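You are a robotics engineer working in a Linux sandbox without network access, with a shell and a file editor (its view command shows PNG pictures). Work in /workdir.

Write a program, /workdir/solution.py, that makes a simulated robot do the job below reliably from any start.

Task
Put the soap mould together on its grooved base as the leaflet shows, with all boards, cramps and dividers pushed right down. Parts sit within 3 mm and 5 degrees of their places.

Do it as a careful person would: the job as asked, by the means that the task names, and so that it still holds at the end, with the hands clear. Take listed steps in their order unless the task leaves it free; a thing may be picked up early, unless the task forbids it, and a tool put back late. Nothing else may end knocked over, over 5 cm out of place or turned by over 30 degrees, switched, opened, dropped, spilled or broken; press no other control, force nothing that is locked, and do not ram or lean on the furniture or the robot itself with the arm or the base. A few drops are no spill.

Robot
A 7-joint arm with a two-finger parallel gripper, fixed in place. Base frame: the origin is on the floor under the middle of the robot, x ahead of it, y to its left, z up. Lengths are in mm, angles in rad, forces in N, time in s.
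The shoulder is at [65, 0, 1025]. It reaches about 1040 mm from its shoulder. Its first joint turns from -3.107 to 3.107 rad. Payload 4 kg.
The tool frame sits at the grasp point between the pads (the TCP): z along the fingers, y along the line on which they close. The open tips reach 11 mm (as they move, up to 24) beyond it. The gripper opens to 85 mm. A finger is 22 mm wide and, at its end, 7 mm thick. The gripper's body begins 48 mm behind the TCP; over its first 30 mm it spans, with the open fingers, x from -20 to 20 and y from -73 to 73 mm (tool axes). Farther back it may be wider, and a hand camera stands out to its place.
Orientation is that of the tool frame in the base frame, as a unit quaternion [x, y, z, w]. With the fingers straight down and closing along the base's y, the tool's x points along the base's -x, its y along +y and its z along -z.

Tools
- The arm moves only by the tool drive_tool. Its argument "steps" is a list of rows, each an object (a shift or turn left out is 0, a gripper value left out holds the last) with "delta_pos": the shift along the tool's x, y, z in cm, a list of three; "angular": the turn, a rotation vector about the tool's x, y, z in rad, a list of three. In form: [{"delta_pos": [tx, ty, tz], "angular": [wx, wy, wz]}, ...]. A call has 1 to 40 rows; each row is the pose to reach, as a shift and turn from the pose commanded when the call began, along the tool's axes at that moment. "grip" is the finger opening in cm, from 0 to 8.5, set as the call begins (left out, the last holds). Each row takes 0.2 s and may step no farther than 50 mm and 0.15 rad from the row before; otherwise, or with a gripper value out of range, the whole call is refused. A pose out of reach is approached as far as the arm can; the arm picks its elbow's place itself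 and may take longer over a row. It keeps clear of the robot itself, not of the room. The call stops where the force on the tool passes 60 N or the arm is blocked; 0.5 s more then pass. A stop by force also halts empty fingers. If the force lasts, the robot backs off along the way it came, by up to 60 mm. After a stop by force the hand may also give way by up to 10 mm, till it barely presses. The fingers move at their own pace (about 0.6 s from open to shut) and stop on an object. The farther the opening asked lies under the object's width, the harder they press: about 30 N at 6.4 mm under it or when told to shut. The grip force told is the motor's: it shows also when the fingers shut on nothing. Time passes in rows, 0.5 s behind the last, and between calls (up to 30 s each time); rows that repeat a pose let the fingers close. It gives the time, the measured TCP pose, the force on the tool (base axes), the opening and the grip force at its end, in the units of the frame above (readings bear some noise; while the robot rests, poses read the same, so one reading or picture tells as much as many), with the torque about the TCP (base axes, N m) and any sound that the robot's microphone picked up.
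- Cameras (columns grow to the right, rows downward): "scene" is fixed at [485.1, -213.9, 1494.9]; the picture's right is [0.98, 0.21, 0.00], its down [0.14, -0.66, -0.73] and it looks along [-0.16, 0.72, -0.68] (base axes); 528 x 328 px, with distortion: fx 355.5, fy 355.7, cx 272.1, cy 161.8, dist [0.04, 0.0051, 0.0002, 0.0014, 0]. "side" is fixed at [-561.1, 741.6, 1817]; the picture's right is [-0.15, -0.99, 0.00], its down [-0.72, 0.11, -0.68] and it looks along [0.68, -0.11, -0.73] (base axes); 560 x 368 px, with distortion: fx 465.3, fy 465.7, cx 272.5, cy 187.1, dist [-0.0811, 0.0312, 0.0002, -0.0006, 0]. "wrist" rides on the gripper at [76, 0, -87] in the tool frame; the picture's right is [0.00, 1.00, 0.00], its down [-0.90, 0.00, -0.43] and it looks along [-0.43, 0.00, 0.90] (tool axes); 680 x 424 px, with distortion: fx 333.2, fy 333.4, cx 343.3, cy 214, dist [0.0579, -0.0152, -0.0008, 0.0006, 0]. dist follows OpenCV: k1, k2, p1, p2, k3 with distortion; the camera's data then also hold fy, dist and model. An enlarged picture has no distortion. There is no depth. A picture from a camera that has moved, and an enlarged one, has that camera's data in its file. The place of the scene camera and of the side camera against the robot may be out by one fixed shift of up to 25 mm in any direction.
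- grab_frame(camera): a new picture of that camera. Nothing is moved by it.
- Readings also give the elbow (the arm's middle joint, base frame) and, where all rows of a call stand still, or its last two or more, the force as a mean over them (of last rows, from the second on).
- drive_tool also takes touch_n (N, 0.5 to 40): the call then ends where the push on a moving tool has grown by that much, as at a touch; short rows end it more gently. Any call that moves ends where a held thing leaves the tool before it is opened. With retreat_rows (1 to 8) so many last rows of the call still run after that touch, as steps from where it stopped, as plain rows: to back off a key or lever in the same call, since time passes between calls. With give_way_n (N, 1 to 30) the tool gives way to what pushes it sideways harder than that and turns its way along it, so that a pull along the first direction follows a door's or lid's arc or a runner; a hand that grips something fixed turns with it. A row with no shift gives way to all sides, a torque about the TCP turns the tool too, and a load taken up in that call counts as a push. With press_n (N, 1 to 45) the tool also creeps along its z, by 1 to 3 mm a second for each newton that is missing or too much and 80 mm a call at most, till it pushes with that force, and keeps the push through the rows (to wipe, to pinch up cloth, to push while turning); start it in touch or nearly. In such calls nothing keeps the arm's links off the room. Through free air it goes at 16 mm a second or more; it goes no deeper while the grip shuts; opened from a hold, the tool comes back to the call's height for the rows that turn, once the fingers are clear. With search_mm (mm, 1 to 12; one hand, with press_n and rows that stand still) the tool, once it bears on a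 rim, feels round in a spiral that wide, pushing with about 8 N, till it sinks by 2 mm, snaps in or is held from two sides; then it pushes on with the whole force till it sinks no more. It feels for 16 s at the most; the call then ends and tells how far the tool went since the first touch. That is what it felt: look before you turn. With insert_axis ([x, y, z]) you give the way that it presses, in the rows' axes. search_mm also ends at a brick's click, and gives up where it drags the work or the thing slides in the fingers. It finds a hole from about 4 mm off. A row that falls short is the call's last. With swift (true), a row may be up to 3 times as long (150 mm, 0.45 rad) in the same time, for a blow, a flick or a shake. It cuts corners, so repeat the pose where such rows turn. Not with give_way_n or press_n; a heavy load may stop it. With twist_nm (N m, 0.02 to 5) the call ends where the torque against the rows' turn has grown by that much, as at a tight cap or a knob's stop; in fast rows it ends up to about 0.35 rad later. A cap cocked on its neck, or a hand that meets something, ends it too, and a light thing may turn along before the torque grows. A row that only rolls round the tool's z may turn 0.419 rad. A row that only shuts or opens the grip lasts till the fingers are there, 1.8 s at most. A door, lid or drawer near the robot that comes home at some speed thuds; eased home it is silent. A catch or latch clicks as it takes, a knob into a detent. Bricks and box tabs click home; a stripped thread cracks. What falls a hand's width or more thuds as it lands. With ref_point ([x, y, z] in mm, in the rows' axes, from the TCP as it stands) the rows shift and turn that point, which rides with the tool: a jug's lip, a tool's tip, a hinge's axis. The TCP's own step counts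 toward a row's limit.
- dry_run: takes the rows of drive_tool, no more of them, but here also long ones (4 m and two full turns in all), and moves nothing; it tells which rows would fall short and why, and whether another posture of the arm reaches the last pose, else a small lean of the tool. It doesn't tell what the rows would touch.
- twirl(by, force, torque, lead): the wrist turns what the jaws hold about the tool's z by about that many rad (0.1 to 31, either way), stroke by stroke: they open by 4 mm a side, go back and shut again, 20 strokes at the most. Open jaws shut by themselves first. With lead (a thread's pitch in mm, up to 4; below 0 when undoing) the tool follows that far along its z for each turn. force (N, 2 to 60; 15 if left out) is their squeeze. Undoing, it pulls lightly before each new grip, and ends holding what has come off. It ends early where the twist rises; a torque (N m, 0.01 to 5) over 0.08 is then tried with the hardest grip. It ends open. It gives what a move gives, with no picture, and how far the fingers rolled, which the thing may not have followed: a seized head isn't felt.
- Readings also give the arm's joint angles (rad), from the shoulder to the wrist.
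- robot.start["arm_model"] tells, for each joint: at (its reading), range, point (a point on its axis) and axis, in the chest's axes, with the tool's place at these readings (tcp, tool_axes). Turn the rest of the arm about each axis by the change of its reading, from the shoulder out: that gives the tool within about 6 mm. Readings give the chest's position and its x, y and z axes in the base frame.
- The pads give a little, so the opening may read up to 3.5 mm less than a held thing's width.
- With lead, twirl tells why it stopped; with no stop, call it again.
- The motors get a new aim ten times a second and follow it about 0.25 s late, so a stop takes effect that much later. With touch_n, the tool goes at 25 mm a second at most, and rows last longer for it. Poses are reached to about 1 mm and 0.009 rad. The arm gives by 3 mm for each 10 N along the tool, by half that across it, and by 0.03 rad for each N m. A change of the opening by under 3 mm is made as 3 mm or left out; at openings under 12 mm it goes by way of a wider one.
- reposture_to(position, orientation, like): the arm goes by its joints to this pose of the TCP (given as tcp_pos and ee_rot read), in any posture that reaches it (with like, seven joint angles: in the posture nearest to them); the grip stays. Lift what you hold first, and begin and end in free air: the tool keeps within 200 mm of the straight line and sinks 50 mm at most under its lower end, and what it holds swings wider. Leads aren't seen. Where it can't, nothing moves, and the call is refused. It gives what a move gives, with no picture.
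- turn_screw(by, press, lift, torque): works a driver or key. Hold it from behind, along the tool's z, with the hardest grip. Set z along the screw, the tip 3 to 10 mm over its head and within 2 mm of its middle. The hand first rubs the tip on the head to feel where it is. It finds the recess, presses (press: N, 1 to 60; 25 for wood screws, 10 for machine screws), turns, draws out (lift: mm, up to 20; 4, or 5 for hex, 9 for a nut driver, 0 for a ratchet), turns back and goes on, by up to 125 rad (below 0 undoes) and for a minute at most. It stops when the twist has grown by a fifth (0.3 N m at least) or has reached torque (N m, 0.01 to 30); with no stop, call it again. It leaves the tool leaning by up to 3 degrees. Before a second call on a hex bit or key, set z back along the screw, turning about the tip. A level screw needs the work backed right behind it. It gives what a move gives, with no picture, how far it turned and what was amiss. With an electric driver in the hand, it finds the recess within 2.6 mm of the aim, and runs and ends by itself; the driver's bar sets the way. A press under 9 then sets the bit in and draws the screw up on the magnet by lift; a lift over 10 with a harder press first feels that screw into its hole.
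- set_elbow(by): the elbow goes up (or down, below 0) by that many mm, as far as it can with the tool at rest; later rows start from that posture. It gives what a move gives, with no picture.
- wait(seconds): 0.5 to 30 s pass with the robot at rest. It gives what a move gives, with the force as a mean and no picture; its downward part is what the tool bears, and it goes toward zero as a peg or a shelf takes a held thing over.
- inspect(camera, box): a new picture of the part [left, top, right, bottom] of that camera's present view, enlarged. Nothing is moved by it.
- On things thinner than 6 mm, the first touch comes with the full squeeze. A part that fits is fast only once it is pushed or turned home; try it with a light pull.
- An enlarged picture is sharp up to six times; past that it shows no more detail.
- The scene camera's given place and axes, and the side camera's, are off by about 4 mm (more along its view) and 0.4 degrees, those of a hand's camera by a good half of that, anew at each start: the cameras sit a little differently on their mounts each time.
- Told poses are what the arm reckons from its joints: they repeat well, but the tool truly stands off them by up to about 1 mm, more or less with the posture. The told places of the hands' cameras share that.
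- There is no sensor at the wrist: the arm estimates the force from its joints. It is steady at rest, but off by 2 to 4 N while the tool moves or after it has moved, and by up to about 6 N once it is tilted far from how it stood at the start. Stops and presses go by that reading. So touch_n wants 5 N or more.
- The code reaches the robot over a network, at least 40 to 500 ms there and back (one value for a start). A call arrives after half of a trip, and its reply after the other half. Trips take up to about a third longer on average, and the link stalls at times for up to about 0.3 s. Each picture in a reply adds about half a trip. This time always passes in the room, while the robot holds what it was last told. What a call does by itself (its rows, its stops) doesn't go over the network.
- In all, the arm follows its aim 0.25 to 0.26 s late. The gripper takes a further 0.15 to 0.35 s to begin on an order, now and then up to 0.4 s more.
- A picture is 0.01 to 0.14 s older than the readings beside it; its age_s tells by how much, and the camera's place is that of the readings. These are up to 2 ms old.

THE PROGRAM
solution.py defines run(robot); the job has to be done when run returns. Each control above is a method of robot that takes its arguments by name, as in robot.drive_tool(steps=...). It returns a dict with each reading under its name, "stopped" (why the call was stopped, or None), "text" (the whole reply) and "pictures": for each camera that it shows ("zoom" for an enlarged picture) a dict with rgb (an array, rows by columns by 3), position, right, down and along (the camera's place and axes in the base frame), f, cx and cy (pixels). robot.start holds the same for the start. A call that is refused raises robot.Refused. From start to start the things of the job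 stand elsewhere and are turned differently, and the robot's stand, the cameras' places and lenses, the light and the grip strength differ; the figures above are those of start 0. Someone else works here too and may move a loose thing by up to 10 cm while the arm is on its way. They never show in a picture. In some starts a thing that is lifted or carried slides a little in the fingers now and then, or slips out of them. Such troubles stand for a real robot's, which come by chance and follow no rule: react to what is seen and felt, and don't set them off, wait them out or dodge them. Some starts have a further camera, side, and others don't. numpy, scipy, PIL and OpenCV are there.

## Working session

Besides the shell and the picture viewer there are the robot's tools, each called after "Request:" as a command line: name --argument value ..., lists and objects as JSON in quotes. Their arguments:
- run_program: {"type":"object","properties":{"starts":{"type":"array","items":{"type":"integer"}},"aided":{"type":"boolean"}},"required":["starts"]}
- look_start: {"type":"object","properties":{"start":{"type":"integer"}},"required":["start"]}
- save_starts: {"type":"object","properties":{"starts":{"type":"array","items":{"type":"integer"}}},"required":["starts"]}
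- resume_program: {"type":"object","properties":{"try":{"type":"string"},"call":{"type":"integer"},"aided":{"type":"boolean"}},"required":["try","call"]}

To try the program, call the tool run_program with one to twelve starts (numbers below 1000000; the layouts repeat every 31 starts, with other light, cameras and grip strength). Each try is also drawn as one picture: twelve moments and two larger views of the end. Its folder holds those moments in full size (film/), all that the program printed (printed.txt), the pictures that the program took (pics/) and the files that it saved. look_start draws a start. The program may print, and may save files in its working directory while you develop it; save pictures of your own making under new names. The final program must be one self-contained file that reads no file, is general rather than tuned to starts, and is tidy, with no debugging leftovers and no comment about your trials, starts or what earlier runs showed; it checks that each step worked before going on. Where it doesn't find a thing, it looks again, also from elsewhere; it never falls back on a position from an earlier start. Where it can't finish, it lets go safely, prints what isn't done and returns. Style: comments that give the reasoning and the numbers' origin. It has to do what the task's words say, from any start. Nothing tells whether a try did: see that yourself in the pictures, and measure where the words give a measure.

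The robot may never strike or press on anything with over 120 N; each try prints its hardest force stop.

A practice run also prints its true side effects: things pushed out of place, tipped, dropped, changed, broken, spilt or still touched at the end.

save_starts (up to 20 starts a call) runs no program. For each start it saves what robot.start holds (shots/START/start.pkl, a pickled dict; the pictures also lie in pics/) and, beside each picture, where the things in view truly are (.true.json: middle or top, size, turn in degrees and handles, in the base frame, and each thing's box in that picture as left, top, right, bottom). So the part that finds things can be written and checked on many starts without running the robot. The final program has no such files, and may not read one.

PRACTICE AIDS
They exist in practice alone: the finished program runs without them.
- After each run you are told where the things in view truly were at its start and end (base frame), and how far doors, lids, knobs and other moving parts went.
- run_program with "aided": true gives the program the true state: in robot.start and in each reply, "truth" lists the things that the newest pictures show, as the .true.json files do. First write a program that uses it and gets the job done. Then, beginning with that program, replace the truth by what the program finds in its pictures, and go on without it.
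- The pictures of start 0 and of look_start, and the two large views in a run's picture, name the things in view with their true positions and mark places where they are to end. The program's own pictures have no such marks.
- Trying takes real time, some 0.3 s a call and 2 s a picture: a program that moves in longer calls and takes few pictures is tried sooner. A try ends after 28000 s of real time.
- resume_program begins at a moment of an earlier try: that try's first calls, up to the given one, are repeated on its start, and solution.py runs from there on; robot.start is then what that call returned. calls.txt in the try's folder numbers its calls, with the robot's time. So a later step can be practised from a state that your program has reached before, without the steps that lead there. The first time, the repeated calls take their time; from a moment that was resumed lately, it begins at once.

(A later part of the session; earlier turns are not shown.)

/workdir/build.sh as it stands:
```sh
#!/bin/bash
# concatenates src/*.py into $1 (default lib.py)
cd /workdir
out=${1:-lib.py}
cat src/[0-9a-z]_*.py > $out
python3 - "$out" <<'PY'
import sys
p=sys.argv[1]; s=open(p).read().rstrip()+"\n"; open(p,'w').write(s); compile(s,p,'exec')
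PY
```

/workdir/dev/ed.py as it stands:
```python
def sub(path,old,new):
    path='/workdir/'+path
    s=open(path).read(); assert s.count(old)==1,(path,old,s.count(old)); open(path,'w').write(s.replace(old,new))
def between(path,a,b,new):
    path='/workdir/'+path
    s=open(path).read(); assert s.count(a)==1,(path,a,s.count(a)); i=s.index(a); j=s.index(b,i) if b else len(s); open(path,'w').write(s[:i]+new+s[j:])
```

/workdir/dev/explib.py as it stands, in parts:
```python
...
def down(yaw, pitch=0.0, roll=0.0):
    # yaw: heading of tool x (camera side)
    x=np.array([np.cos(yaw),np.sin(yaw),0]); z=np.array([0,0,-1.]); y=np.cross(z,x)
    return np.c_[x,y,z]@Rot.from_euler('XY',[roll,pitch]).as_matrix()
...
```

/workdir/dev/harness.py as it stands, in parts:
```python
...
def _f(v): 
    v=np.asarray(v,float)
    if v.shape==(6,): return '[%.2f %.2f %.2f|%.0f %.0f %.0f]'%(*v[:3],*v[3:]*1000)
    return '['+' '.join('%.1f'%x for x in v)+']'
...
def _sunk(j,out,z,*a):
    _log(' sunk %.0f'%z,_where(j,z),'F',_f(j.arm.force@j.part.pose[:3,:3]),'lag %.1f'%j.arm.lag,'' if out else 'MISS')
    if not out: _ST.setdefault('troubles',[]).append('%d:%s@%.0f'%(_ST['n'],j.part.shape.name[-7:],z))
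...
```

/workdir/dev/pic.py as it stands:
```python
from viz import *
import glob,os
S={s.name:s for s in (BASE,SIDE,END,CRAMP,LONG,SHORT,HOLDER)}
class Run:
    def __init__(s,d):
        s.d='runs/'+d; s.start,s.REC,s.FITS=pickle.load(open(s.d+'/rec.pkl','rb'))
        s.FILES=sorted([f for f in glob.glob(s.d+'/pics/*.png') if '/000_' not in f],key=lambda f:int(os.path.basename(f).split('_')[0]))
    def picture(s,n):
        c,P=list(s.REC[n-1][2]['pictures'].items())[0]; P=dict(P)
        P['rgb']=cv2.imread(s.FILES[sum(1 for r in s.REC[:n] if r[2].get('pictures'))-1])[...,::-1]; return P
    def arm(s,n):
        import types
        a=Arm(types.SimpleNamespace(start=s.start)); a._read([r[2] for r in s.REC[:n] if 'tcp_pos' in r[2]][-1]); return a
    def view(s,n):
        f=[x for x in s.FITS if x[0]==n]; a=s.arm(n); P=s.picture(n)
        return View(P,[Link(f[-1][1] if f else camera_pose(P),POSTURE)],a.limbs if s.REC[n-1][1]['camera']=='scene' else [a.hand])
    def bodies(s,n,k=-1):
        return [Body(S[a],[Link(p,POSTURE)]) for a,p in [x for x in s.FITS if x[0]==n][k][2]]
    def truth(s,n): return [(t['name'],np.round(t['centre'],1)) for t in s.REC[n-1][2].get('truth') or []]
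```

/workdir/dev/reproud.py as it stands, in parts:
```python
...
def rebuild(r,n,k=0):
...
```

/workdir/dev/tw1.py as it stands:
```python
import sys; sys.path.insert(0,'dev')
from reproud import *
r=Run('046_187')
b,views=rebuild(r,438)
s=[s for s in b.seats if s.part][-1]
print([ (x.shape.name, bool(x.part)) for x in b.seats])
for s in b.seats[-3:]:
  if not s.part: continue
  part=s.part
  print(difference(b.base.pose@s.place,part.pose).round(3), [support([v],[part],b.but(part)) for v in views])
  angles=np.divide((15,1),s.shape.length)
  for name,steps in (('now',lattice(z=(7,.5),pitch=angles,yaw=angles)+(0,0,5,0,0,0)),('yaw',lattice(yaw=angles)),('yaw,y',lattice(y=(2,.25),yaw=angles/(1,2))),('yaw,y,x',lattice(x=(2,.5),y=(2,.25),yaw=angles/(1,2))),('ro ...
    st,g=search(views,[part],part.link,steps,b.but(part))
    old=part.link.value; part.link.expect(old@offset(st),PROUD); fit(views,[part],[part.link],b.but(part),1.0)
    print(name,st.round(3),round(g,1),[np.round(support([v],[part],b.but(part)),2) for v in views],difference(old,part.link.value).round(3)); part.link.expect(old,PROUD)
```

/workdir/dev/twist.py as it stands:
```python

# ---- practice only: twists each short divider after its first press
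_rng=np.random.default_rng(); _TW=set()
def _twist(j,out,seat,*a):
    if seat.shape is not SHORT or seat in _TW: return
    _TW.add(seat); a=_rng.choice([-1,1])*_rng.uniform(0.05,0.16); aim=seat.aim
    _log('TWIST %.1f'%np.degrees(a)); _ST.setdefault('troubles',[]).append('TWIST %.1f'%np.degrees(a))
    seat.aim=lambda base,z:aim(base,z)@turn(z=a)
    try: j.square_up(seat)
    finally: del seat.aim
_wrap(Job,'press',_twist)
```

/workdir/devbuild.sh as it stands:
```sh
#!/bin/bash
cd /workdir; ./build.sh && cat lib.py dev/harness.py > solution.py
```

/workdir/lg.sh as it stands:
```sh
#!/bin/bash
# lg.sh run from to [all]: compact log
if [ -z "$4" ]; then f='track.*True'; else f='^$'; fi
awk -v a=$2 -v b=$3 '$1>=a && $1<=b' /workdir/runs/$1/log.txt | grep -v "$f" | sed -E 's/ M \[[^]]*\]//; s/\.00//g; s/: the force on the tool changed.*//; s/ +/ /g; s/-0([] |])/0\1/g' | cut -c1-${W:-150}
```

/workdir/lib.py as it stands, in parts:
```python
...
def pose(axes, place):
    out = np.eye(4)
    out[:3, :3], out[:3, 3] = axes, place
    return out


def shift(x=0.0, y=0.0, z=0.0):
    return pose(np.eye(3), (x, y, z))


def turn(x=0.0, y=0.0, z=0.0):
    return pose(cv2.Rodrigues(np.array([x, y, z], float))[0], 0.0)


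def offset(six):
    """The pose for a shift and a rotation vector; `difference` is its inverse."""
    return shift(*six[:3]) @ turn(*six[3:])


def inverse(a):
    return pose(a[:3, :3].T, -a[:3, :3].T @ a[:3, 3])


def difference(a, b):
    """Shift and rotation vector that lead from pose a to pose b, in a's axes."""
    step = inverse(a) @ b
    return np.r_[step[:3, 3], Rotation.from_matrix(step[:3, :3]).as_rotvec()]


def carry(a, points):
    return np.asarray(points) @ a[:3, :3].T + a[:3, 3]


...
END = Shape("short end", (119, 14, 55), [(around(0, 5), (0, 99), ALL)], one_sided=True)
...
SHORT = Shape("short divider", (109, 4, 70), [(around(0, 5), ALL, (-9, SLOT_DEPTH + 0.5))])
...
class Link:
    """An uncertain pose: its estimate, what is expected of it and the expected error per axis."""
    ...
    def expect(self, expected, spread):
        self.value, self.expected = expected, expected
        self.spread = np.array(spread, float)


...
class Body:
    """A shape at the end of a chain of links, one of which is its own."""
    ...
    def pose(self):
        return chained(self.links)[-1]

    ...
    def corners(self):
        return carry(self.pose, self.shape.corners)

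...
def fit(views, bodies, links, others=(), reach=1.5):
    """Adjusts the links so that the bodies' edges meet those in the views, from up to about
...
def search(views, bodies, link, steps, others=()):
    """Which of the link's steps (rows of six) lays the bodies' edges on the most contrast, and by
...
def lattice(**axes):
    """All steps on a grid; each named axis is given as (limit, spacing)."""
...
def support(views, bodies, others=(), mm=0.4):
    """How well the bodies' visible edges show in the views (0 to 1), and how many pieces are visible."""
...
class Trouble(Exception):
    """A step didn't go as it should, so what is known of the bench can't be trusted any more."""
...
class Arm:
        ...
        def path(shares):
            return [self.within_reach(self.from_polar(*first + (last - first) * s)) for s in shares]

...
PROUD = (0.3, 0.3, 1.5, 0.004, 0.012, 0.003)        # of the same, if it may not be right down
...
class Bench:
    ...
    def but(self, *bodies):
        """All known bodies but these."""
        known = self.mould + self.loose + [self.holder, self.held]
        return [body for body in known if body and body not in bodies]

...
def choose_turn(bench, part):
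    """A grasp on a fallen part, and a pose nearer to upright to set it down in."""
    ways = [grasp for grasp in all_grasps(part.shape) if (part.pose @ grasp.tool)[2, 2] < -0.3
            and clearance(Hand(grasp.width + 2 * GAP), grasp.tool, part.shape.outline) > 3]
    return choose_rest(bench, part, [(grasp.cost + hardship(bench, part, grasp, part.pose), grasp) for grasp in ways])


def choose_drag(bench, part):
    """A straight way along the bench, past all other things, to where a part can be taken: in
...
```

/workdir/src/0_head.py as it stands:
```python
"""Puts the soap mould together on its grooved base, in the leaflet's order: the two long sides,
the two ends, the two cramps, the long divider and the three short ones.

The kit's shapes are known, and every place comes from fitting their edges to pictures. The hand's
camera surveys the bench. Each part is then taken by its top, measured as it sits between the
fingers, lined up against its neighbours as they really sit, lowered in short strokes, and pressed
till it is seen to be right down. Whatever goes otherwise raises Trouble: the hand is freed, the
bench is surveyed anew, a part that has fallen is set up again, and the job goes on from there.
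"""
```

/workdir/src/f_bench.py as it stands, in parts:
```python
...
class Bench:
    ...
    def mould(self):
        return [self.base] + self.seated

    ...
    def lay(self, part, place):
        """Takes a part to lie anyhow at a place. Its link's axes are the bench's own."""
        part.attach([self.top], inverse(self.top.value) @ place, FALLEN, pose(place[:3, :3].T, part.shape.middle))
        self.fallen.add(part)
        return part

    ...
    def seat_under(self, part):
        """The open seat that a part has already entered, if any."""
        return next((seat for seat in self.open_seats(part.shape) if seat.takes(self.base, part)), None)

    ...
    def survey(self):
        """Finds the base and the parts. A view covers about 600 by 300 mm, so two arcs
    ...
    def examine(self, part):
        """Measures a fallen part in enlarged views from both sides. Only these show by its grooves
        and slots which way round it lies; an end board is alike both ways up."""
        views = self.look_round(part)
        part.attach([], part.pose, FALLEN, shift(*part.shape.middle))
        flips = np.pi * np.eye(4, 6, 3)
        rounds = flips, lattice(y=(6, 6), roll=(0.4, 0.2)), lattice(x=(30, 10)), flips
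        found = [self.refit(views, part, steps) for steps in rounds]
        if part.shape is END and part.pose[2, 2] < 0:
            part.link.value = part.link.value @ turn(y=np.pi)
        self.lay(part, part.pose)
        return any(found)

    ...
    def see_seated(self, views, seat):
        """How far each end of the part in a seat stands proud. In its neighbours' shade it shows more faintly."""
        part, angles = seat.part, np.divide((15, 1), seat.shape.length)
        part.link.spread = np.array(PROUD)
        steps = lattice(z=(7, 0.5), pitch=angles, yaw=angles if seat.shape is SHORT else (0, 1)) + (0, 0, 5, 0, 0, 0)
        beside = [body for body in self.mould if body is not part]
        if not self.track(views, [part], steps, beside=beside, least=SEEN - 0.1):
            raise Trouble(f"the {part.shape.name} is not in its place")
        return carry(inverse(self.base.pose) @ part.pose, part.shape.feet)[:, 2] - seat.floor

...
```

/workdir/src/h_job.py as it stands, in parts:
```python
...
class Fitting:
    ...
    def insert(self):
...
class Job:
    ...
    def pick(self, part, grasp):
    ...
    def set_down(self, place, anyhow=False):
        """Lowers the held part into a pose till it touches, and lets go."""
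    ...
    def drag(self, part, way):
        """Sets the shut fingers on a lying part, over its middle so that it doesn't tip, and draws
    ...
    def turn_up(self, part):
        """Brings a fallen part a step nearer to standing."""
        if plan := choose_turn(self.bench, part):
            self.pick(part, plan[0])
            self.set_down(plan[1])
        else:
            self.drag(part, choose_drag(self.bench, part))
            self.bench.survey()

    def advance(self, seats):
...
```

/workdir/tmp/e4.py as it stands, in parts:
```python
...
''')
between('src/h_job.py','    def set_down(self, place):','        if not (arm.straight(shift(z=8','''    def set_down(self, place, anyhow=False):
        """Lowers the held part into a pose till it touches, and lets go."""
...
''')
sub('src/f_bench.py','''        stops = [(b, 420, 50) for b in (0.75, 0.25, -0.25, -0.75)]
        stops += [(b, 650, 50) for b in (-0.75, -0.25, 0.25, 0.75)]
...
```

```bash
cd /workdir && sed -i 's/046_187/046_start187/' dev/tw1.py; python3 dev/tw1.py; W=170 ./lg.sh 046_start187 420 445 all; cat dev/off.py | head -30
```

```text
[('long side', True), ('long side', True), ('short end', True), ('short end', True), ('cramp', True), ('cramp', True), ('long divider', True), ('short divider', True), ('short divider', False), ('short divider', False)]
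[ 0.003 -0.246 -0.    -0.    -0.     0.004] [(np.float64(0.23559172403493145), np.float64(20.430464288420946)), (np.float64(0.2794348891687177), np.float64(26.81784422842427))]
now [ 0.     0.    -0.5    0.    -0.046  0.046] 7.8 [array([ 0.28, 12.05]), array([ 0.44, 21.38])] [ 0.429 -0.014 -0.683  0.001 -0.026  0.049]
yaw [0.    0.    0.    0.    0.    0.083] 4.4 [array([ 0.68, 12.85]), array([ 0.67, 23.32])] [-0.144 -0.393  0.37   0.011 -0.008  0.084]
yaw,y [ 0.    -1.5    0.     0.     0.     0.083] 16.3 [array([ 0.8 , 12.85]), array([ 0.65, 24.61])] [-0.009 -1.071  1.002  0.006 -0.007  0.085]
yaw,y,x [ 0.5   -1.75   0.     0.     0.     0.092] 16.9 [array([ 0.89, 12.85]), array([ 0.57, 24.61])] [ 0.307 -1.348  0.584  0.002 -0.01   0.091]
roll [ 0.    -1.25   0.     0.01   0.     0.087] 16.5 [array([ 0.93, 12.84]), array([ 0.62, 22.43])] [-0.032 -0.765 -0.007  0.011 -0.008  0.088]
 421 628.5 track short divider held True 0.90/9 0.74/27 [0.08 0.03 -0.05|0 6 -1] 
 421 628.5 track base True 0.75/147 0.75/110 [0.10 -0.14 0|0 0 0] top[0.50 -0.34 0.54|0 2 0]
 421 628.5 sunk 49 x 0.2 y 0.4 0.3 z -0.4 -1.1 F [-0.0 -1.7 8.3] lag 4.1 
 422 630.3 drive [0.60 -0.02 -4.03|0 0 0]x1 F [1.2 2.2 2.4] w 3.8 
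 424 632.9 drive [0 0 0|0 0 0]x4 {'grip': 1.6} F [-0.5 1.6 1.4] w 16.0 
 424 632.9 let go, up [09 03 1. ] low 47.3
 425 634.5 drive [5.35 -0.14 -36.12|0 0 0]x4 F [0.6 2.6 -0.5] w 16.0 
 426 636.9 drive [4.41 0.50 0.92|-40 -143 494]x8 {'grip': 0.0} F [0.8 1.6 0.4] w 0.0 
 427 640.5 drive [0 -0.06 71.70|0 0 0]x15 {'touch_n': 40} F [-0.6 1.6 2.7] w 0.0 stopped in row 14
 428 642.2 drive [-0.48 -0.21 -67.42|-2 -4 7]x5 F [0.1 1.7 0.1] w 0.0 
 428 642.2 TWIST 5.7
 428 642.2 SQUARE 0.1
 429 644.2 drive [0 0 -30|0 0 0]x6 F [-0.4 1.8 -1.2] w 0.0 
 430 647.3 drive [-22.01 14.84 82.93|1 0 -594]x11 {'grip': 2.5} F [-0.6 2.3 1.1] w 25.0 
 432 647.3 track base True 0.75/159 0.75/151 [-0.05 0.14 0|0 0 0] top[0.50 -0.41 0.40|-1 2 1]
 433 650.3 drive [-0.11 -0.08 25.79|0 0 -2]x7 {'touch_n': 10.0} F [0.4 3.0 0.0] w 25.0 
 434 652.3 drive [0 0 0|0 0 0]x4 {'grip': 0.0} F [0.3 2.7 0.2] w 3.8 
 435 654.4 drive [0 0 0|0 0 0]x4 {'grip': 2.5} F [0.1 3.2 0.1] w 25.0 
 436 656.4 drive [0 0 -45|0 0 0]x6 F [-0.7 1.5 0.3] w 25.0 
 438 656.4 track base True 0.71/168 0.69/163 [0.13 0.19 0|0 0 1] top[0.80 -0.30 0.40|0 1 1]
 438 656.4 track short divider False 0.23/21 0.31/27 [0 0 0|0 0 0] top[0.80 -0.30 0.40|0 1 1]
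 438 656.4 TROUBLE the short divider is not in its place
 438 656.4 CAUGHT Trouble the short divider is not in its place
 439 658.7 drive [0 0 0|0 0 0]x3 F [-0.7 1.5 0.1] w 25.0 
 440 660.7 drive [0 0 -45|0 0 0]x6 F [0.9 2.0 -1.3] w 25.0 
 441 662.7 drive [0.35 -0.66 -113.70|-1 -3 1]x6 F [0.2 1.4 0.8] w 25.0 
 442 666.1 drive [-211.06 -290.93 -29.78|160 429 -705]x13 F [1.2 3.1 0.2] w 25.0 
 444 668.9 drive [-47.15 201.36 -22.13|-215 0 451]x8 F [0.1 2.5 -0.1] w 25.0 
# offline bench from a state file
import sys; sys.path.insert(0,'dev')
from pic import *
import types,lib
def offbench(run,state,n):
    r=Run(run); s=pickle.load(open('runs/%s/state_%d.pkl'%(run,state),'rb'))
    j=Job(types.SimpleNamespace(start=r.start)); b=j.bench; j.arm._read([x[2] for x in r.REC[:max(n,state)] if 'tcp_pos' in x[2]][-1])
    b.mount.value=s['mount']; b.top=Link(s['top'],spread(.7,.002)); b.base=b.stand(BASE,s['base']); b.holder=None if s['holder'] is None else b.stand(HOLDER,s['holder'])
    for seat,(place,p) in zip(b.seats,s['seats']):
        seat.place=place
        if p is not None: b.settle(seat,Body(seat.shape,[Link(p)]))
    g=b.ground=Ground.__new__(Ground); g.corner=s['corner']; g.bare=np.unpackbits(s['bare'])[:161*161].reshape(161,161)>0
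    f=([x for x in r.FITS if x[0]>=n] or r.FITS[-1:])[0]
    for a,p in f[2][len(b.mould):]:
        if a!='holder': b.loose.append(b.stand(S[a],p))
    return r,j,b
```

```bash
cd /workdir && cp -r src bak/src_046 && cat > tmp/e.py <<'E'
import sys; sys.path.insert(0,'dev')
from ed import *
sub('src/f_bench.py','''        steps = lattice(z=(7, 0.5), pitch=angles, yaw=angles if seat.shape is SHORT else (0, 1)) + (0, 0, 5, 0, 0, 0)
''','''        swivel = {"y": (1.5, 0.75), "yaw": angles} if seat.shape is SHORT else {}
        steps = lattice(z=(7, 0.5), pitch=angles, **swivel) + (0, 0, 5, 0, 0, 0)
''')
sub('src/f_bench.py','''        and slots which way round it lies; an end board is alike both ways up."""''','''        and slots which way round it lies. An end board is alike both ways up, and so is a short
        divider with its slot hidden in the mould."""''')
sub('src/f_bench.py','''        if part.shape is END and part.pose[2, 2] < 0:
            part.link.value = part.link.value @ turn(y=np.pi)
        self.lay(part, part.pose)
''','''        over = Body(part.shape, [Link(part.pose @ shift(z=part.shape.height) @ turn(y=np.pi))])
        alike = part.shape is END or part.shape is SHORT and self.seat_under(over)
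        self.lay(part, over.pose if alike and over.pose[2, 2] > 0 else part.pose)
''')
sub('src/h_job.py','''        if plan := choose_turn(self.bench, part):
            self.pick(part, plan[0])
            self.set_down(plan[1])
        else:
            self.drag(part, choose_drag(self.bench, part))
            self.bench.survey()
''','''        bench, middle = self.bench, part.corners.mean(0)
        if plan := choose_turn(bench, part):
            self.pick(part, plan[0])
            return self.set_down(plan[1])
        self.drag(part, choose_drag(bench, part))
        bench.survey()
        if any(np.linalg.norm(other.corners.mean(0) - middle) < 4 for other in bench.loose):
            raise Trouble(f"the {part.shape.name} can't be drawn along")
''')
E
python3 tmp/e.py && ./build.sh && timeout 550 python3 dev/reproud.py '046_start18[67]' '045_start15[45]' 2>&1 | cut -c1-150 | head -60
```

```text
045_start154 1.3 0.4 2s
   591 short divider [0.2 0.1] yaw -1.6 0.69
045_start155 1.4 1.6 2s
   389 short divider [0.6 0.6] yaw -5.5 0.76
   477 short divider [-0.1  0.7] yaw -8.2 0.69
   600 short divider [0.7 0.6] yaw 7.3 0.77
   618 cramp [ 4.2 -0.4] yaw -0.5 0.72
046_start186 4.2 8.2 4s
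   438 short divider [1.4 0.5] yaw 5.0 0.70
046_start187 1.4 5.0 1s
```

```bash
cd /workdir && cat dev/creep.py; grep -n "proud cramp" runs/046_start186/log.txt runs/046_start192/log.txt runs/042_start128/log.txt; cat > dev/tw2.py <<'E'
import sys; sys.path.insert(0,'dev')
from reproud import *
r=Run(sys.argv[1]); n=int(sys.argv[2])
b,views=rebuild(r,n)
for s in b.seats[4:6]:
  part=s.part
  print(difference(b.base.pose@s.place,part.pose).round(3), [np.round(support([v],[part],b.but(part)),2).tolist() for v in views])
  angles=np.divide((15,1),s.shape.length)
  for name,steps in (('none',np.zeros((1,6))),('now',lattice(z=(7,.5),pitch=angles)+(0,0,5,0,0,0)),('x',lattice(x=(3,.5),z=(7,.5),pitch=angles)+(0,0,5,0,0,0)),('xy',lattice(x=(3,.5),y=(1,.5),z=(7,.5),pitch=angles)+(0,0,5,0,0,0))):
    st,g=search(views,[part],part.link,steps,b.but(part))
    old=part.link.value; part.link.expect(old@offset(st),PROUD); fit(views,[part],[part.link],b.but(part),1.0)
    print(name,st.round(3),round(g,1),[np.round(support([v],[part],b.but(part)),2).tolist() for v in views],difference(old,part.link.value).round(3),(carry(inverse(b.base.pose)@part.pose,part.shape.feet)[:,2]-s.floor).round(1)); part.link.expect(old,PROUD)
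E
python3 dev/tw2.py 046_start186 618
```

```text
import sys; sys.path.insert(0,'dev')
from reproud import *
for run in sys.argv[1:]:
    r=Run(run); ns=sorted({x[0] for x in r.FITS if r.REC[x[0]-1][0]=='inspect' and r.REC[x[0]-1][1]['camera']=='scene'}); print(run)
    for n in ns:
        try: b,views=rebuild(r,n,-1)
        except Exception: continue
        out=[]
        for s in b.seats:
            if s.shape is CRAMP and s.part:
                am=support(views[-1:],[s.part],b.but(s.part))[1]
                try: e=b.see_seated(views,s); out.append('%.0f,%.0f'%tuple(e) if am>10 else '-')
                except Trouble: out.append('?')
        if out and set(out)!={'-'}: print('%d:'%n+'/'.join(out).replace('-0','0'),end=' ')
    print()
runs/046_start186/log.txt:217: 230  269.6  proud cramp [-0.6 0.0] 0.66 
runs/046_start186/log.txt:259: 268  309.0  proud cramp [1.4 0.1] 0.60 
runs/046_start186/log.txt:639: 618  613.2  proud cramp [0.6 0.3] 0.81 
runs/046_start186/log.txt:641: 618  613.2  proud cramp [4.2 -0.4] 0.72 
runs/046_start186/log.txt:669: 629  629.1  proud cramp [0.5 0.1] 0.80 
runs/046_start186/log.txt:671: 629  629.1  proud cramp [-0.2 0.1] 0.77 
runs/046_start192/log.txt:275: 302  420.4  proud cramp [0.0 0.8] 0.73 
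runs/046_start192/log.txt:320: 345  462.1  proud cramp [-0.5 0.7] 0.69 
runs/046_start192/log.txt:701: 713  787.9  proud cramp [-0.5 3.0] 0.70 
runs/046_start192/log.txt:703: 713  787.9  proud cramp [0.4 0.6] 0.73 
runs/046_start192/log.txt:731: 724  803.4  proud cramp [0.1 0.9] 0.87 
runs/046_start192/log.txt:733: 724  803.4  proud cramp [0.4 0.6] 0.74 
runs/042_start128/log.txt:189: 195  293.3  proud cramp [1.6 0.4] 0.62 
runs/042_start128/log.txt:238: 244  341.3  proud cramp [0.7 -0.2] 0.67 
runs/042_start128/log.txt:384: 428  615.3  proud cramp [5.8 6.4] 0.63 
runs/042_start128/log.txt:391: 433  622.1  proud cramp [5.6 6.4] 0.69 
runs/042_start128/log.txt:398: 438  628.8  proud cramp [5.6 6.4] 0.67 
runs/042_start128/log.txt:504: 578  788.2  proud cramp [3.6 6.5] 0.64 
runs/042_start128/log.txt:511: 583  795.1  proud cramp [3.6 6.6] 0.69 
runs/042_start128/log.txt:517: 588  801.9  proud cramp [3.5 6.5] 0.64 
runs/042_start128/log.txt:1002:1153 1376.2  proud cramp [4.9 7.1] 0.61 
runs/042_start128/log.txt:1008:1158 1383.1  proud cramp [4.9 7.3] 0.65 
runs/042_start128/log.txt:1014:1163 1389.8  proud cramp [4.7 6.9] 0.64 
runs/042_start128/log.txt:1074:1239 1484.3  proud cramp [4.4 7.3] 0.58 
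runs/042_start128/log.txt:1080:1244 1491.0  proud cramp [4.7 7.5] 0.63 
runs/042_start128/log.txt:1086:1249 1497.8  proud cramp [4.0 6.9] 0.65 
runs/042_start128/log.txt:1152:1335 1591.1  proud cramp [7.6 3.6] 0.59 
runs/042_start128/log.txt:1158:1340 1597.9  proud cramp [7.6 3.7] 0.64 
runs/042_start128/log.txt:1164:1345 1604.6  proud cramp [6.9 3.1] 0.66 
runs/042_start128/log.txt:1270:1486 1771.3  proud cramp [3.1 7.4] 0.60 
runs/042_start128/log.txt:1276:1491 1778.2  proud cramp [3.2 7.5] 0.64 
runs/042_start128/log.txt:1282:1496 1785.0  proud cramp [2.7 6.9] 0.66 
runs/042_start128/log.txt:1348:1582 1879.9  proud cramp [2.7 6.4] 0.56 
runs/042_start128/log.txt:1354:1587 1886.8  proud cramp [3.1 7.7] 0.66 
runs/042_start128/log.txt:1360:1592 1893.6  proud cramp [2.6 7.1] 0.66 
runs/042_start128/log.txt:1466:1731 2057.6  proud cramp [7.1 3.2] 0.59 
runs/042_start128/log.txt:1472:1736 2064.4  proud cramp [7.6 3.4] 0.64 
runs/042_start128/log.txt:1478:1741 2071.2  proud cramp [7.0 2.9] 0.66 
[ 0.723  0.521  0.     0.    -0.    -0.   ] [[0.87, 19.33], [0.64, 18.68], [0.87, 22.75]]
none [0. 0. 0. 0. 0. 0.] 0.0 [[0.87, 19.24], [0.68, 18.47], [0.89, 22.76]] [-0.01  -0.041  0.392 -0.    -0.001  0.001] [0.5 0.3]
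now [0.  0.  0.5 0.  0.  0. ] 0.2 [[0.87, 19.24], [0.68, 18.47], [0.89, 22.76]] [-0.006 -0.037  0.396 -0.    -0.001  0.001] [0.5 0.3]
x [0.  0.  0.5 0.  0.  0. ] 0.2 [[0.87, 19.24], [0.68, 18.47], [0.89, 22.76]] [-0.006 -0.037  0.396 -0.    -0.001  0.001] [0.5 0.3]
xy [0.  0.  0.5 0.  0.  0. ] 0.2 [[0.87, 19.24], [0.68, 18.47], [0.89, 22.76]] [-0.006 -0.037  0.396 -0.    -0.001  0.001] [0.5 0.3]
[-0.425 -1.78   0.    -0.     0.    -0.008] [[0.54, 18.93], [0.43, 14.17], [0.57, 19.45]]
none [0. 0. 0. 0. 0. 0.] 0.0 [[0.78, 18.21], [0.54, 13.74], [0.79, 18.93]] [ 4.63e-01  6.30e-02  1.90e+00 -5.00e-03 -2.70e-02 -1.00e-03] [ 4.2 -0.4]
now [ 0.     0.     1.5    0.    -0.024  0.   ] 3.2 [[0.8, 18.2], [0.54, 13.9], [0.79, 18.93]] [ 0.503  0.047  1.927 -0.005 -0.029  0.   ] [ 4.4 -0.5]
x [ 0.5    0.     1.5    0.    -0.024  0.   ] 3.8 [[0.8, 18.2], [0.54, 13.82], [0.79, 18.92]] [ 5.980e-01  2.100e-02  1.911e+00 -5.000e-03 -3.000e-02  1.000e-03] [ 4.4 -0.6]
xy [ 0.5    0.     1.5    0.    -0.024  0.   ] 3.8 [[0.8, 18.2], [0.54, 13.82], [0.79, 18.92]] [ 5.980e-01  2.100e-02  1.911e+00 -5.000e-03 -3.000e-02  1.000e-03] [ 4.4 -0.6]
```

```bash
cd /workdir && awk 'length>120{print FILENAME":"FNR}' src/*.py; python3 - <<'E'
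import ast,re,collections
s=open('lib.py').read(); t=ast.parse(s)
names=set()
for n in ast.walk(t):
    if isinstance(n,(ast.FunctionDef,ast.ClassDef)): names.add(n.name)
    if isinstance(n,ast.Attribute) and isinstance(n.ctx,ast.Store): names.add(n.attr)
for n in t.body:
    if isinstance(n,ast.Assign):
        for x in ast.walk(n.targets[0]):
            if isinstance(x,ast.Name): names.add(x.id)
loads=collections.Counter()
for n in ast.walk(t):
    if isinstance(n,ast.Name) and isinstance(n.ctx,ast.Load): loads[n.id]+=1
    if isinstance(n,ast.Attribute) and isinstance(n.ctx,ast.Load): loads[n.attr]+=1
print('unused',[n for n in names if not loads[n]])
for f in ast.walk(t):
    if isinstance(f,ast.FunctionDef):
        st={n.id for n in ast.walk(f) if isinstance(n,ast.Name) and isinstance(n.ctx,ast.Store)}|{a.arg for a in f.args.args+f.args.kwonlyargs}
        ld={n.id for n in ast.walk(f) if isinstance(n,ast.Name) and isinstance(n.ctx,ast.Load)}
        if st-ld-{'_','self'}: print(f.name,st-ld-{'_','self'})
E
cat src/d_find.py src/e_arm.py
```

```text
unused ['__init__', 'force']
# ---------------------------------------------------------------------------------------------
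# Finding: a part's top face is a level rectangle of known size, height and colour
# ---------------------------------------------------------------------------------------------

def rectangles(views, length, width, z):
    """Middles (x + iy) and directions of the rectangles at height z that have one of the views'
    straight lines on a long edge."""
    middles, directions = [np.zeros(0, complex)], [np.zeros(0, complex)]
    for view in views:
        for first, last in view.onto_level(view.segments, z) @ [1, 1j, 0]:
            size = abs(last - first)
            if max(25 + 0.1 * length, 0.6 * width) < size < 1.1 * length:
                along = (last - first) / size
                slack = abs(length - size) / 2 + 2
                places = np.arange(-slack, slack, 2.5) + np.array([[0.5j], [-0.5j]]) * width
                middles.append((first + last) / 2 + along * places.ravel())
                directions.append(np.full(places.size, along))
    return np.concatenate(middles), np.concatenate(directions)


def at_level(flat, z):
    return np.stack([flat.real, flat.imag, np.full(flat.shape, z)], -1)


def coloured(views, points, white):
    """For each row of points, the share that shows wood, or a divider's white."""
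    hits = seen = 0.0
    for view in views:
        cells = view.cells(points)
        if white:
            bench = np.median(view.image[::8, ::8, 2])
            fitting = (abs(view.redness[cells]) < 0.11) & (view.image[cells][..., 2] > 1.7 * bench)
        else:
            fitting = view.redness[cells] > 0.07
        hits, seen = hits + (fitting & view.valid[cells]), seen + view.valid[cells]
    return ((hits + 0.04) / (seen + 0.1)).mean(-1)


def outlined(views, points, along, facing=lambda eye: True):
    """For each row of points, how well edges run through them in the directions `along`."""
    hits = seen = 0.0
    for view in views:
        cells, eye = view.cells(points), view.pose[:3, 3]
        sight = np.cross(points - eye, along) @ view.pose[:3, :2] @ [1, -1j] + 1e-9     # an edge's normal
        counts = view.valid[cells] & facing(eye)
        hits = hits + np.maximum((view.slopes[cells] * sight / sight.conj()).real, 0) * counts
        seen = seen + counts
    return ((hits + 0.03) / (seen + 0.1)).mean(-1)


def top_faces(views, length, width, z, white=False, count=5):
    """The likeliest places of such a face: (score, pose of its middle), the best first."""
    middles, along = (column[:, None] for column in rectangles(views, length, width, z))
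    stations = np.linspace(-0.47, 0.47, 14) * length
    inside = middles + along * (stations + 0.2j * width * (-1) ** np.arange(14))
    score = coloured(views, at_level(inside, z), white)
    middles, along, score = (column[score > 0.55] for column in (middles, along, score))
    for sign in (-1, 1):
        edge = middles + along * (stations + 0.5j * sign * width)
        end = middles + along * (0.5 * sign * length + 1j * width * np.linspace(-0.3, 0.3, 5))
        score = score * outlined(views, at_level(edge, z), at_level(along, 0))
        score = score * (0.2 + 0.8 * outlined(views, at_level(end, z), at_level(1j * along, 0)))
    found = []
    while len(found) < count and score.max(initial=0) > 0.05:
        best = score.argmax()
        middle, direction = middles[best, 0], along[best, 0]
        found.append((score[best], shift(middle.real, middle.imag, z) @ turn(z=np.angle(direction))))
        apart = (middles[:, 0] - middle) / direction
        score[(abs(apart.real) < length / 3) & (abs(apart.imag) < 3 + width / 3)] = 0
    return found


def face_grooves(views, body):
    """Turns a board that is grooved on one face the right way round: seen from above, the
    grooves are dark gaps in its bright top."""
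    shape, link = body.shape, body.link
    gaps = [(x, 4.5, shape.height) for x in (-END_X, END_X)] if shape is SIDE else [(0, 3.5, shape.height)]
    darker = 0.0
    for view, gap in itertools.product(views, gaps):
        pair = carry(body.pose, [gap, np.multiply(gap, (1, -1, 1))])
        if view.sees(pair).all():
            darker += np.diff(view.colours(view.project(pair)[0])[:, 0])[0]
    if darker < 0:
        link.value, link.expected = link.value @ HALF_TURN, link.expected @ HALF_TURN
    return abs(darker)


# ---------------------------------------------------------------------------------------------
# Finding a fallen part: by its face if it lies flat, else by one of its edges, placed by two views
# ---------------------------------------------------------------------------------------------

def new_lines(view, white):
    """The view's straight lines that aren't masked and have a part's colour on a side."""
    lines = view.segments[np.linalg.norm(np.diff(view.segments, axis=1)[:, 0], axis=1) > 18]
    run = np.diff(lines, axis=1)
    aside = 1.5 * run[..., ::-1] * (1, -1) / np.linalg.norm(run, axis=2, keepdims=True)
    pixels = lines[:, :1] + run * np.linspace(0.1, 0.9, 6)[:, None]
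    shares = [coloured([view], view.pose[:3, 3] + 400 * view.rays(pixels + way), white) for way in (aside, -aside)]
    return lines[np.maximum(*shares) > 0.6]


def lines_in_space(views, level, over_bench, white, count=70):
    """The likeliest straight edges near the bench, each as its two ends."""
    rays, found = [view.rays(new_lines(view, white)) for view in views], [np.zeros((0, 2, 3))]
    for (view, own), (other, theirs) in itertools.permutations(zip(views, rays), 2):
        eye, normals = view.pose[:3, 3], np.cross(theirs[:, 0], theirs[:, 1])
        depths = normals @ (other.pose[:3, 3] - eye) / (own @ normals.T + 1e-9)
        ends = eye + own[:, None] * depths.transpose(0, 2, 1)[..., None]
        # The edge's middle has to lie between the ends of the other view's line, too.
        middles = ends.mean(2) - other.pose[:3, 3]
        between = (np.cross(middles, theirs[:, 0]) * np.cross(middles, theirs[:, 1])).sum(2) < 0
        found.append(ends[between & (abs(ends[..., 2] - level - 165) < 170).all(2)])
    ends = np.concatenate(found)
    ends = ends[(np.linalg.norm(ends[:, 1] - ends[:, 0], axis=1) > 28) & over_bench(ends.mean(1))]
    run = np.diff(ends, axis=1)
    score = outlined(views, ends[:, :1] + run * np.linspace(0.05, 0.95, 8)[:, None], run)
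    score *= np.linalg.norm(run[:, 0], axis=1) ** 0.2
    best = []
    while len(best) < count and score.max(initial=0) > 0:
        best.append(ends[score.argmax()])
        first, last = best[-1]
        off = np.linalg.norm(np.cross(ends - first, last - first), axis=2) / np.linalg.norm(last - first)
        score[off.max(1) < 3] = 0
    return best


def likeness(views, shape, places):
    """How much the views look like the shape in each of the places."""
    def placed(points):
        return np.einsum("nij,mj->nmi", places[:, :3, :3], points)

    points, along, outward, inside = shape.landmarks
    views = [view for view in views if view.frames(places[:, :3, 3]).mean() > 0.3]

    def facing(eye):
        local = np.einsum("nij,ni->nj", places[:, :3, :3], eye - places[:, :3, 3])
        return ((local[:, None] - points) * outward).max(2) > 0

    if not views:
        return np.zeros(len(places))
    return (outlined(views, placed(points) + places[:, None, :3, 3], placed(along), facing)
            * coloured(views, placed(inside) + places[:, None, :3, 3], shape in DIVIDERS))


def flat_places(views, shape, level):
    """Poses of a part that lies flat on the bench. With the height known, one view is enough."""
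    core = shape.core
    toppled = shift(0, core.height / 2 - shape.height, -shape.width / 2) @ turn(x=-np.pi / 2)
    for _, face in top_faces(views, core.length, core.height, level + shape.width, shape in DIVIDERS):
        yield from (face @ toppled, face @ HALF_TURN @ toppled)


def leaning_places(views, shape, level, over_bench):
    """Poses of a part that may lie in any way, the likeliest first: it is turned about each edge
    that is seen, and then slid along it."""
    corner = shift(0, -shape.width / 2, -shape.height)
    crosswise = turn(y=np.pi / 2) @ shift(shape.length / 2, -shape.width / 2, -shape.height / 2)
    edges, rated = [(corner, shape.length), (crosswise, shape.height)], []
    if shape is CRAMP:
        edges.append((corner @ shift(z=shape.core.height), CRAMP_SPAN))
    rolls = np.array([way @ turn(x=angle) for way in (np.eye(4), HALF_TURN) for angle in np.arange(0, 6.28, 0.05)])
    for first, last in lines_in_space(views, level, over_bench, shape in DIVIDERS):
        size = np.linalg.norm(last - first)
        line = pose(Rotation.align_vectors(last - first, (1, 0, 0))[0].as_matrix(), (first + last) / 2)
        for edge, length in edges:
            turned = line @ rolls
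            turned = turned[((turned @ edge)[:, 2] @ np.c_[shape.corners, np.ones(8)].T).min(1) > level - 6]
            if not 0.2 * length < size < length + 15 or not len(turned):
                continue
            slides = np.array([shift(x) for x in lattice(x=(abs(length - size) / 2 + 3, 2.5))[:, 0]])
            for best in turned[np.argsort(-likeness(views, shape, turned @ edge))[:3]]:
                scores = likeness(views, shape, best @ slides @ edge)
                rated.append((scores.max(), best @ slides[scores.argmax()] @ edge))
    return [place for _, place in sorted(rated, key=lambda entry: -entry[0])]


class Ground:
    """A map, in cells of 10 mm round the base, of where the bench is bare but for the known bodies."""

    def __init__(self, views, level, bodies):
        self.corner = bodies[0].pose[:2, 3] - 800
        points = at_level((np.moveaxis(np.mgrid[:161, :161], 0, -1) * 10 + self.corner) @ [1, 1j], level)
        colours = np.array([np.log(cv2.blur(view.image, (5, 5)).clip(0) + 10)[view.cells(points)] for view in views])
        seen = np.array([view.sees(points, bodies) for view in views])
        colours -= np.median(colours[seen & (colours[..., 0] < colours[..., 1] + 0.05)], axis=0)
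        plain = (np.ptp(colours, axis=-1) < 0.25) & (abs(colours.mean(-1) + 0.1) < 0.6)
        bare = ((plain & seen).sum(0) >= 0.6 * seen.sum(0)) & np.any([view.sees(points) for view in views], 0)
        # Scuffs don't count, nor do the deep shadows between parts.
        bare, self.bare = ndimage.grey_closing(ndimage.median_filter(bare, 5), 7), np.ones_like(bare)
        self.bare = bare | ndimage.binary_fill_holes(bare) & (self.room(bodies)(points) < 45)

    def cells(self, points):
        return np.moveaxis(points[..., :2] - self.corner, -1, 0) / 10

    def inland(self):
        """A function that tells how far points are from the bench's edge and other unknown things."""
        return self.room([])

    def room(self, bodies):
        """The same as `inland`, with these bodies to keep away from as well."""
        free = self.bare.copy()
        for body in bodies:
            hull = cv2.convexHull(np.rint(self.cells(body.corners)[::-1].T).astype(np.int32))
            free &= cv2.fillConvexPoly(np.zeros(free.shape, np.uint8), hull, 1) == 0
        room = 10 * ndimage.distance_transform_edt(free)
        return lambda points: ndimage.map_coordinates(room, self.cells(points), order=1)


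# ---------------------------------------------------------------------------------------------
# The arm
# ---------------------------------------------------------------------------------------------

class Trouble(Exception):
    """A step didn't go as it should, so what is known of the bench can't be trusted any more."""


class OutOfReach(Trouble):
    """A joint came to its stop, or the arm to the robot's own body."""


DOWN = turn(x=np.pi)    # the fingers down, the camera toward +x
UPPER_ARM, FOREARM, WRIST = 421.0, 314.5, 309.5     # by the arm's model; the last is on to the TCP
REACH = 731.0           # from the shoulder to the wrist, with the elbow all but straight
GIVE = 0.75             # mm by which the tool lags its aim for each newton, as felt in pushes
WIND = 3.2              # the last joint turns 3.05 rad each way, and the elbow's swing adds the rest


class Arm:
    """`pose` is where the tool is, and `aim` where it was told to be. They differ by up to half
    a millimetre and a quarter of a degree in free air, and by what the arm gives in a touch."""

    def __init__(self, robot):
        self.robot = robot
        first, second = robot.start["arm_model"]["point"][:2]
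        self.shoulder = np.add(robot.start["chest position"], (first[0], first[1], second[2]))
        self._read(robot.start)

    def _read(self, reply):
        self.aim = self.pose = pose(Rotation.from_quat(reply["ee_rot"]).as_matrix(), reply["tcp_pos"])
        self.opening, self.force = reply["grip_width"], np.array(reply["ft_force"])
        self.joints, self.elbow = reply["joint angles"], np.array(reply["elbow"])

    @property
    def lag(self):
        """How far the tool is held up by what it pushes on."""
        return self.pose[2, 3] - self.aim[2, 3]

    @property
    def empty(self):
        """Whether the fingers are shut on nothing; on a divider they read 2.5 mm or more."""
        return self.opening < 1.5

    @property
    def hand(self):
        return Body(Hand(self.opening), [Link(self.pose)])

    @property
    def limbs(self):
        """All of the arm that may stand in a fixed camera's view."""
        out = [self.hand]
        for first, last in ((self.shoulder, self.elbow), (self.elbow, carry(self.pose, (0, 0, -WRIST)))):
            axes = Rotation.align_vectors(last - first, (0, 0, 1))[0].as_matrix()
            out.append(Body(LIMB, [Link(pose(axes, (first + last) / 2) @ shift(z=-LIMB.height / 2))]))
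        return out

    def drive(self, goals, opening=None, touch=None, **options):
        """Goes through the poses, one a row. Tells whether a touch of that many newtons ended
        the move; where no touch is expected, a stop is trouble."""
        if opening is not None:
            options["grip"] = float(np.clip(opening, 0, 85)) / 10
        if touch:
            options["touch_n"] = touch
        steps = [difference(self.aim, goal) for goal in goals]
        rows = [{"delta_pos": (step[:3] / 10).tolist(), "angular": step[3:].tolist()} for step in steps]
        reply = self.robot.drive_tool(steps=rows, **options)
        self._read(reply)
        if "out of reach" in reply["text"] or "near the robot's body" in reply["text"]:
            raise OutOfReach("the arm falls short")
        if not reply["stopped"]:
            self.aim = goals[-1]
        elif not touch:
            raise Trouble(f"the arm stopped ({reply['stopped']})")
        return bool(reply["stopped"])

    def set_opening(self, opening):
        # The gripper may take 0.75 s to begin, hence the rows that stand still.
        self.drive([self.aim] * 4, opening)

    def line(self, goal, pace):
        """The rows of a short move in a straight line, at `pace` mm a row."""
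        step = difference(self.aim, goal)
        rows = max(np.linalg.norm(step[:3]) / pace, np.linalg.norm(step[3:]) / 0.08, 1)
        count = min(int(np.ceil(rows)), 40)
        return [self.within_reach(self.aim @ offset(step * (i + 1) / count)) for i in range(count)]

    def straight(self, goal, pace, touch=None):
        return self.drive(self.line(goal, pace), touch=touch)

    def ease_off(self):
        """Takes the push off the tool, so that it doesn't spring ahead as the fingers open."""
        if self.lag > 1.5:
            self.straight(shift(z=self.lag) @ self.aim, 5)

    def polar(self, tool):
        """A pose as bearing and distance from the shoulder, height, the hand's turn against the
        bearing (about the last joint's angle) and its two tilts."""
        x, y, _ = tool[:3, 3] - self.shoulder
        quaternion = Rotation.from_matrix((tool @ DOWN)[:3, :3]).as_quat()
        yaw = 2 * np.arctan2(quaternion[2], quaternion[3])
        tilts = difference(turn(z=yaw) @ DOWN, tool)[3:5]
        return np.r_[np.arctan2(y, x), np.hypot(x, y), tool[2, 3], wrap(yaw - np.arctan2(y, x)), tilts]

    def from_polar(self, bearing, distance, z, yaw=0.0, roll=0.0, pitch=0.0):
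        return (shift(*self.shoulder[:2]) @ turn(z=bearing) @ shift(distance, 0, z)
                @ turn(z=yaw) @ DOWN @ turn(roll, pitch))

    def posture(self, tool):
        """The joint angles for a pose, with the elbow straight up."""
        x, y, z = wrist = carry(tool, (0, 0, -WRIST)) - self.shoulder
        span = np.clip(np.linalg.norm(wrist), 200, REACH)
        bend = np.arccos((span ** 2 - UPPER_ARM ** 2 - FOREARM ** 2) / (2 * UPPER_ARM * FOREARM))
        slant = np.arctan2(np.hypot(x, y), z) - np.angle(UPPER_ARM + FOREARM * np.exp(1j * bend))
        hand = turn(y=-slant - bend) @ turn(z=-np.arctan2(y, x)) @ tool
        return np.array([np.arctan2(y, x), slant, 0, bend, np.arctan2(-hand[1, 2], hand[0, 2]),
                         np.arccos(hand[2, 2].clip(-1, 1)), np.arctan2(hand[2, 1], hand[2, 0])])

    def lean(self, tool, hinge):
        """The least turn about the x axis of `hinge` that brings the tool's pose within reach:
        its angle, and the turn as it applies to poses in the base frame."""
        angles = np.outer(np.arange(0, 1.2, 0.004), (1, -1)).ravel()
        wrist, shoulder = carry(inverse(hinge), [carry(tool, (0, 0, -WRIST)), self.shoulder])
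        across = complex(*wrist[1:]) * np.exp(1j * angles) - complex(*shoulder[1:])
        within = np.hypot(abs(across), wrist[0] - shoulder[0]) <= REACH
        angle = angles[within.argmax() if within.any() else -1]
        return angle, hinge @ turn(x=angle) @ inverse(hinge)

    def within_reach(self, tool):
        """The pose itself or, if it is too far or would bend the wrist to its stop at 2.04 rad,
        the same with the fingers leaning outward."""
        hinge = shift(*tool[:3, 3]) @ turn(z=self.polar(tool)[0] + np.pi / 2)
        tool = self.lean(tool, hinge)[1] @ tool
        return hinge @ turn(x=min(1.97 - self.posture(tool)[5], 0)) @ inverse(hinge) @ tool

    def arc(self, first, last):
        """The rows round the shoulder between two poses in polar form."""
        def path(shares):
            return [self.within_reach(self.from_polar(*first + (last - first) * s)) for s in shares]

        marks = path(np.linspace(0, 1, 11))
        legs = np.array([difference(a, b) for a, b in zip(marks, marks[1:])]).reshape(-1, 2, 3)
        # A row may make 50 mm and 0.15 rad; the first and last two are shorter, for a soft ride.
        count = int(np.ceil(10 * (np.linalg.norm(legs, axis=2) / (44, 0.125)).max())) + 2
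        speeds = np.minimum(3, np.minimum(np.arange(count) + 1, count - np.arange(count)))
        return path(np.cumsum(speeds) / speeds.sum())

    def route(self, start, goals):
        """The rows by way of the goals, without winding the last joint through its stop."""
        first, wound = self.polar(start), self.joints[6] + self.joints[4] * np.cos(self.joints[5])
        first[3] = wound + wrap(first[3] - wound)
        for last in map(self.polar, goals):
            nearest = first[3] + wrap(last[3] - first[3])
            if abs(nearest) < max(WIND, abs(first[3]) + 0.05):
                last[3] = nearest
            yield from self.arc(first, last)
            first = last

    def swing(self, *goals, opening=None, lead=()):
        """A move through free air by way of the goals, after the rows `lead`."""
        batch = []
        for row in [*lead, *self.route(lead[-1] if lead else self.pose, goals)]:
            if len(batch) == 39 or batch and np.linalg.norm(difference(self.aim, batch[-1])[3:]) > 2.9:
                self.drive(batch, opening)
                batch = []
            batch.append(row)
        self.drive(batch + batch[-1:], opening)
        # The aim is only reckoned, so it is kept from drifting off.
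        limit = np.array(spread(0.6, 0.005))
        self.aim = self.pose @ offset(np.clip(difference(self.pose, self.aim), -limit, limit))

    def untwist(self):
        """A swung elbow or a flipped shoulder or wrist doesn't come back by itself, and soon brings
        a joint to its stop. This needs 50 mm of free air under the hand."""
        goal = self.within_reach(shift(z=30) @ self.pose)
        if abs(self.joints - self.posture(goal))[:6].max() > 0.9:
            with contextlib.suppress(self.robot.Refused):
                self._read(self.robot.reposture_to(position=goal[:3, 3].tolist(), like=self.posture(goal).tolist(),
                                                   orientation=Rotation.from_matrix(goal[:3, :3]).as_quat().tolist()))
```

```bash
cd /workdir && grep -n "face_grooves" src/*.py && cat > tmp/e.py <<'E'
import sys; sys.path.insert(0,'dev')
from ed import *
sub('src/d_find.py','''    return abs(darker)
''','')
sub('src/e_arm.py','''        self.opening, self.force = reply["grip_width"], np.array(reply["ft_force"])
        self.joints, self.elbow = reply["joint angles"], np.array(reply["elbow"])
''','''        self.opening, self.joints, self.elbow = reply["grip_width"], reply["joint angles"], np.array(reply["elbow"])
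''')
sub('src/0_head.py','''fingers, lined up against its neighbours as they really sit, lowered in short strokes, and pressed
till it is seen to be right down. Whatever goes otherwise raises Trouble: the hand is freed, the
bench is surveyed anew, a part that has fallen is set up again, and the job goes on from there.
''','''fingers, lined up against its neighbours as they really sit, lowered in short strokes, and pressed
till it is seen to be right down and square. Whatever goes otherwise raises Trouble: the hand is
freed, the bench is surveyed anew, a part that has fallen is set up again, and the job goes on.
''')
sub('dev/harness.py',"'F',_f(j.arm.force@j.part.pose[:3,:3]),","")
E
python3 tmp/e.py && ./devbuild.sh && cat dev/twist.py >> solution.py && python3 -c "import ast;ast.parse(open('solution.py').read())"
```

```text
src/d_find.py:73:def face_grooves(views, body):
src/f_bench.py:280:                face_grooves(views, body)
```

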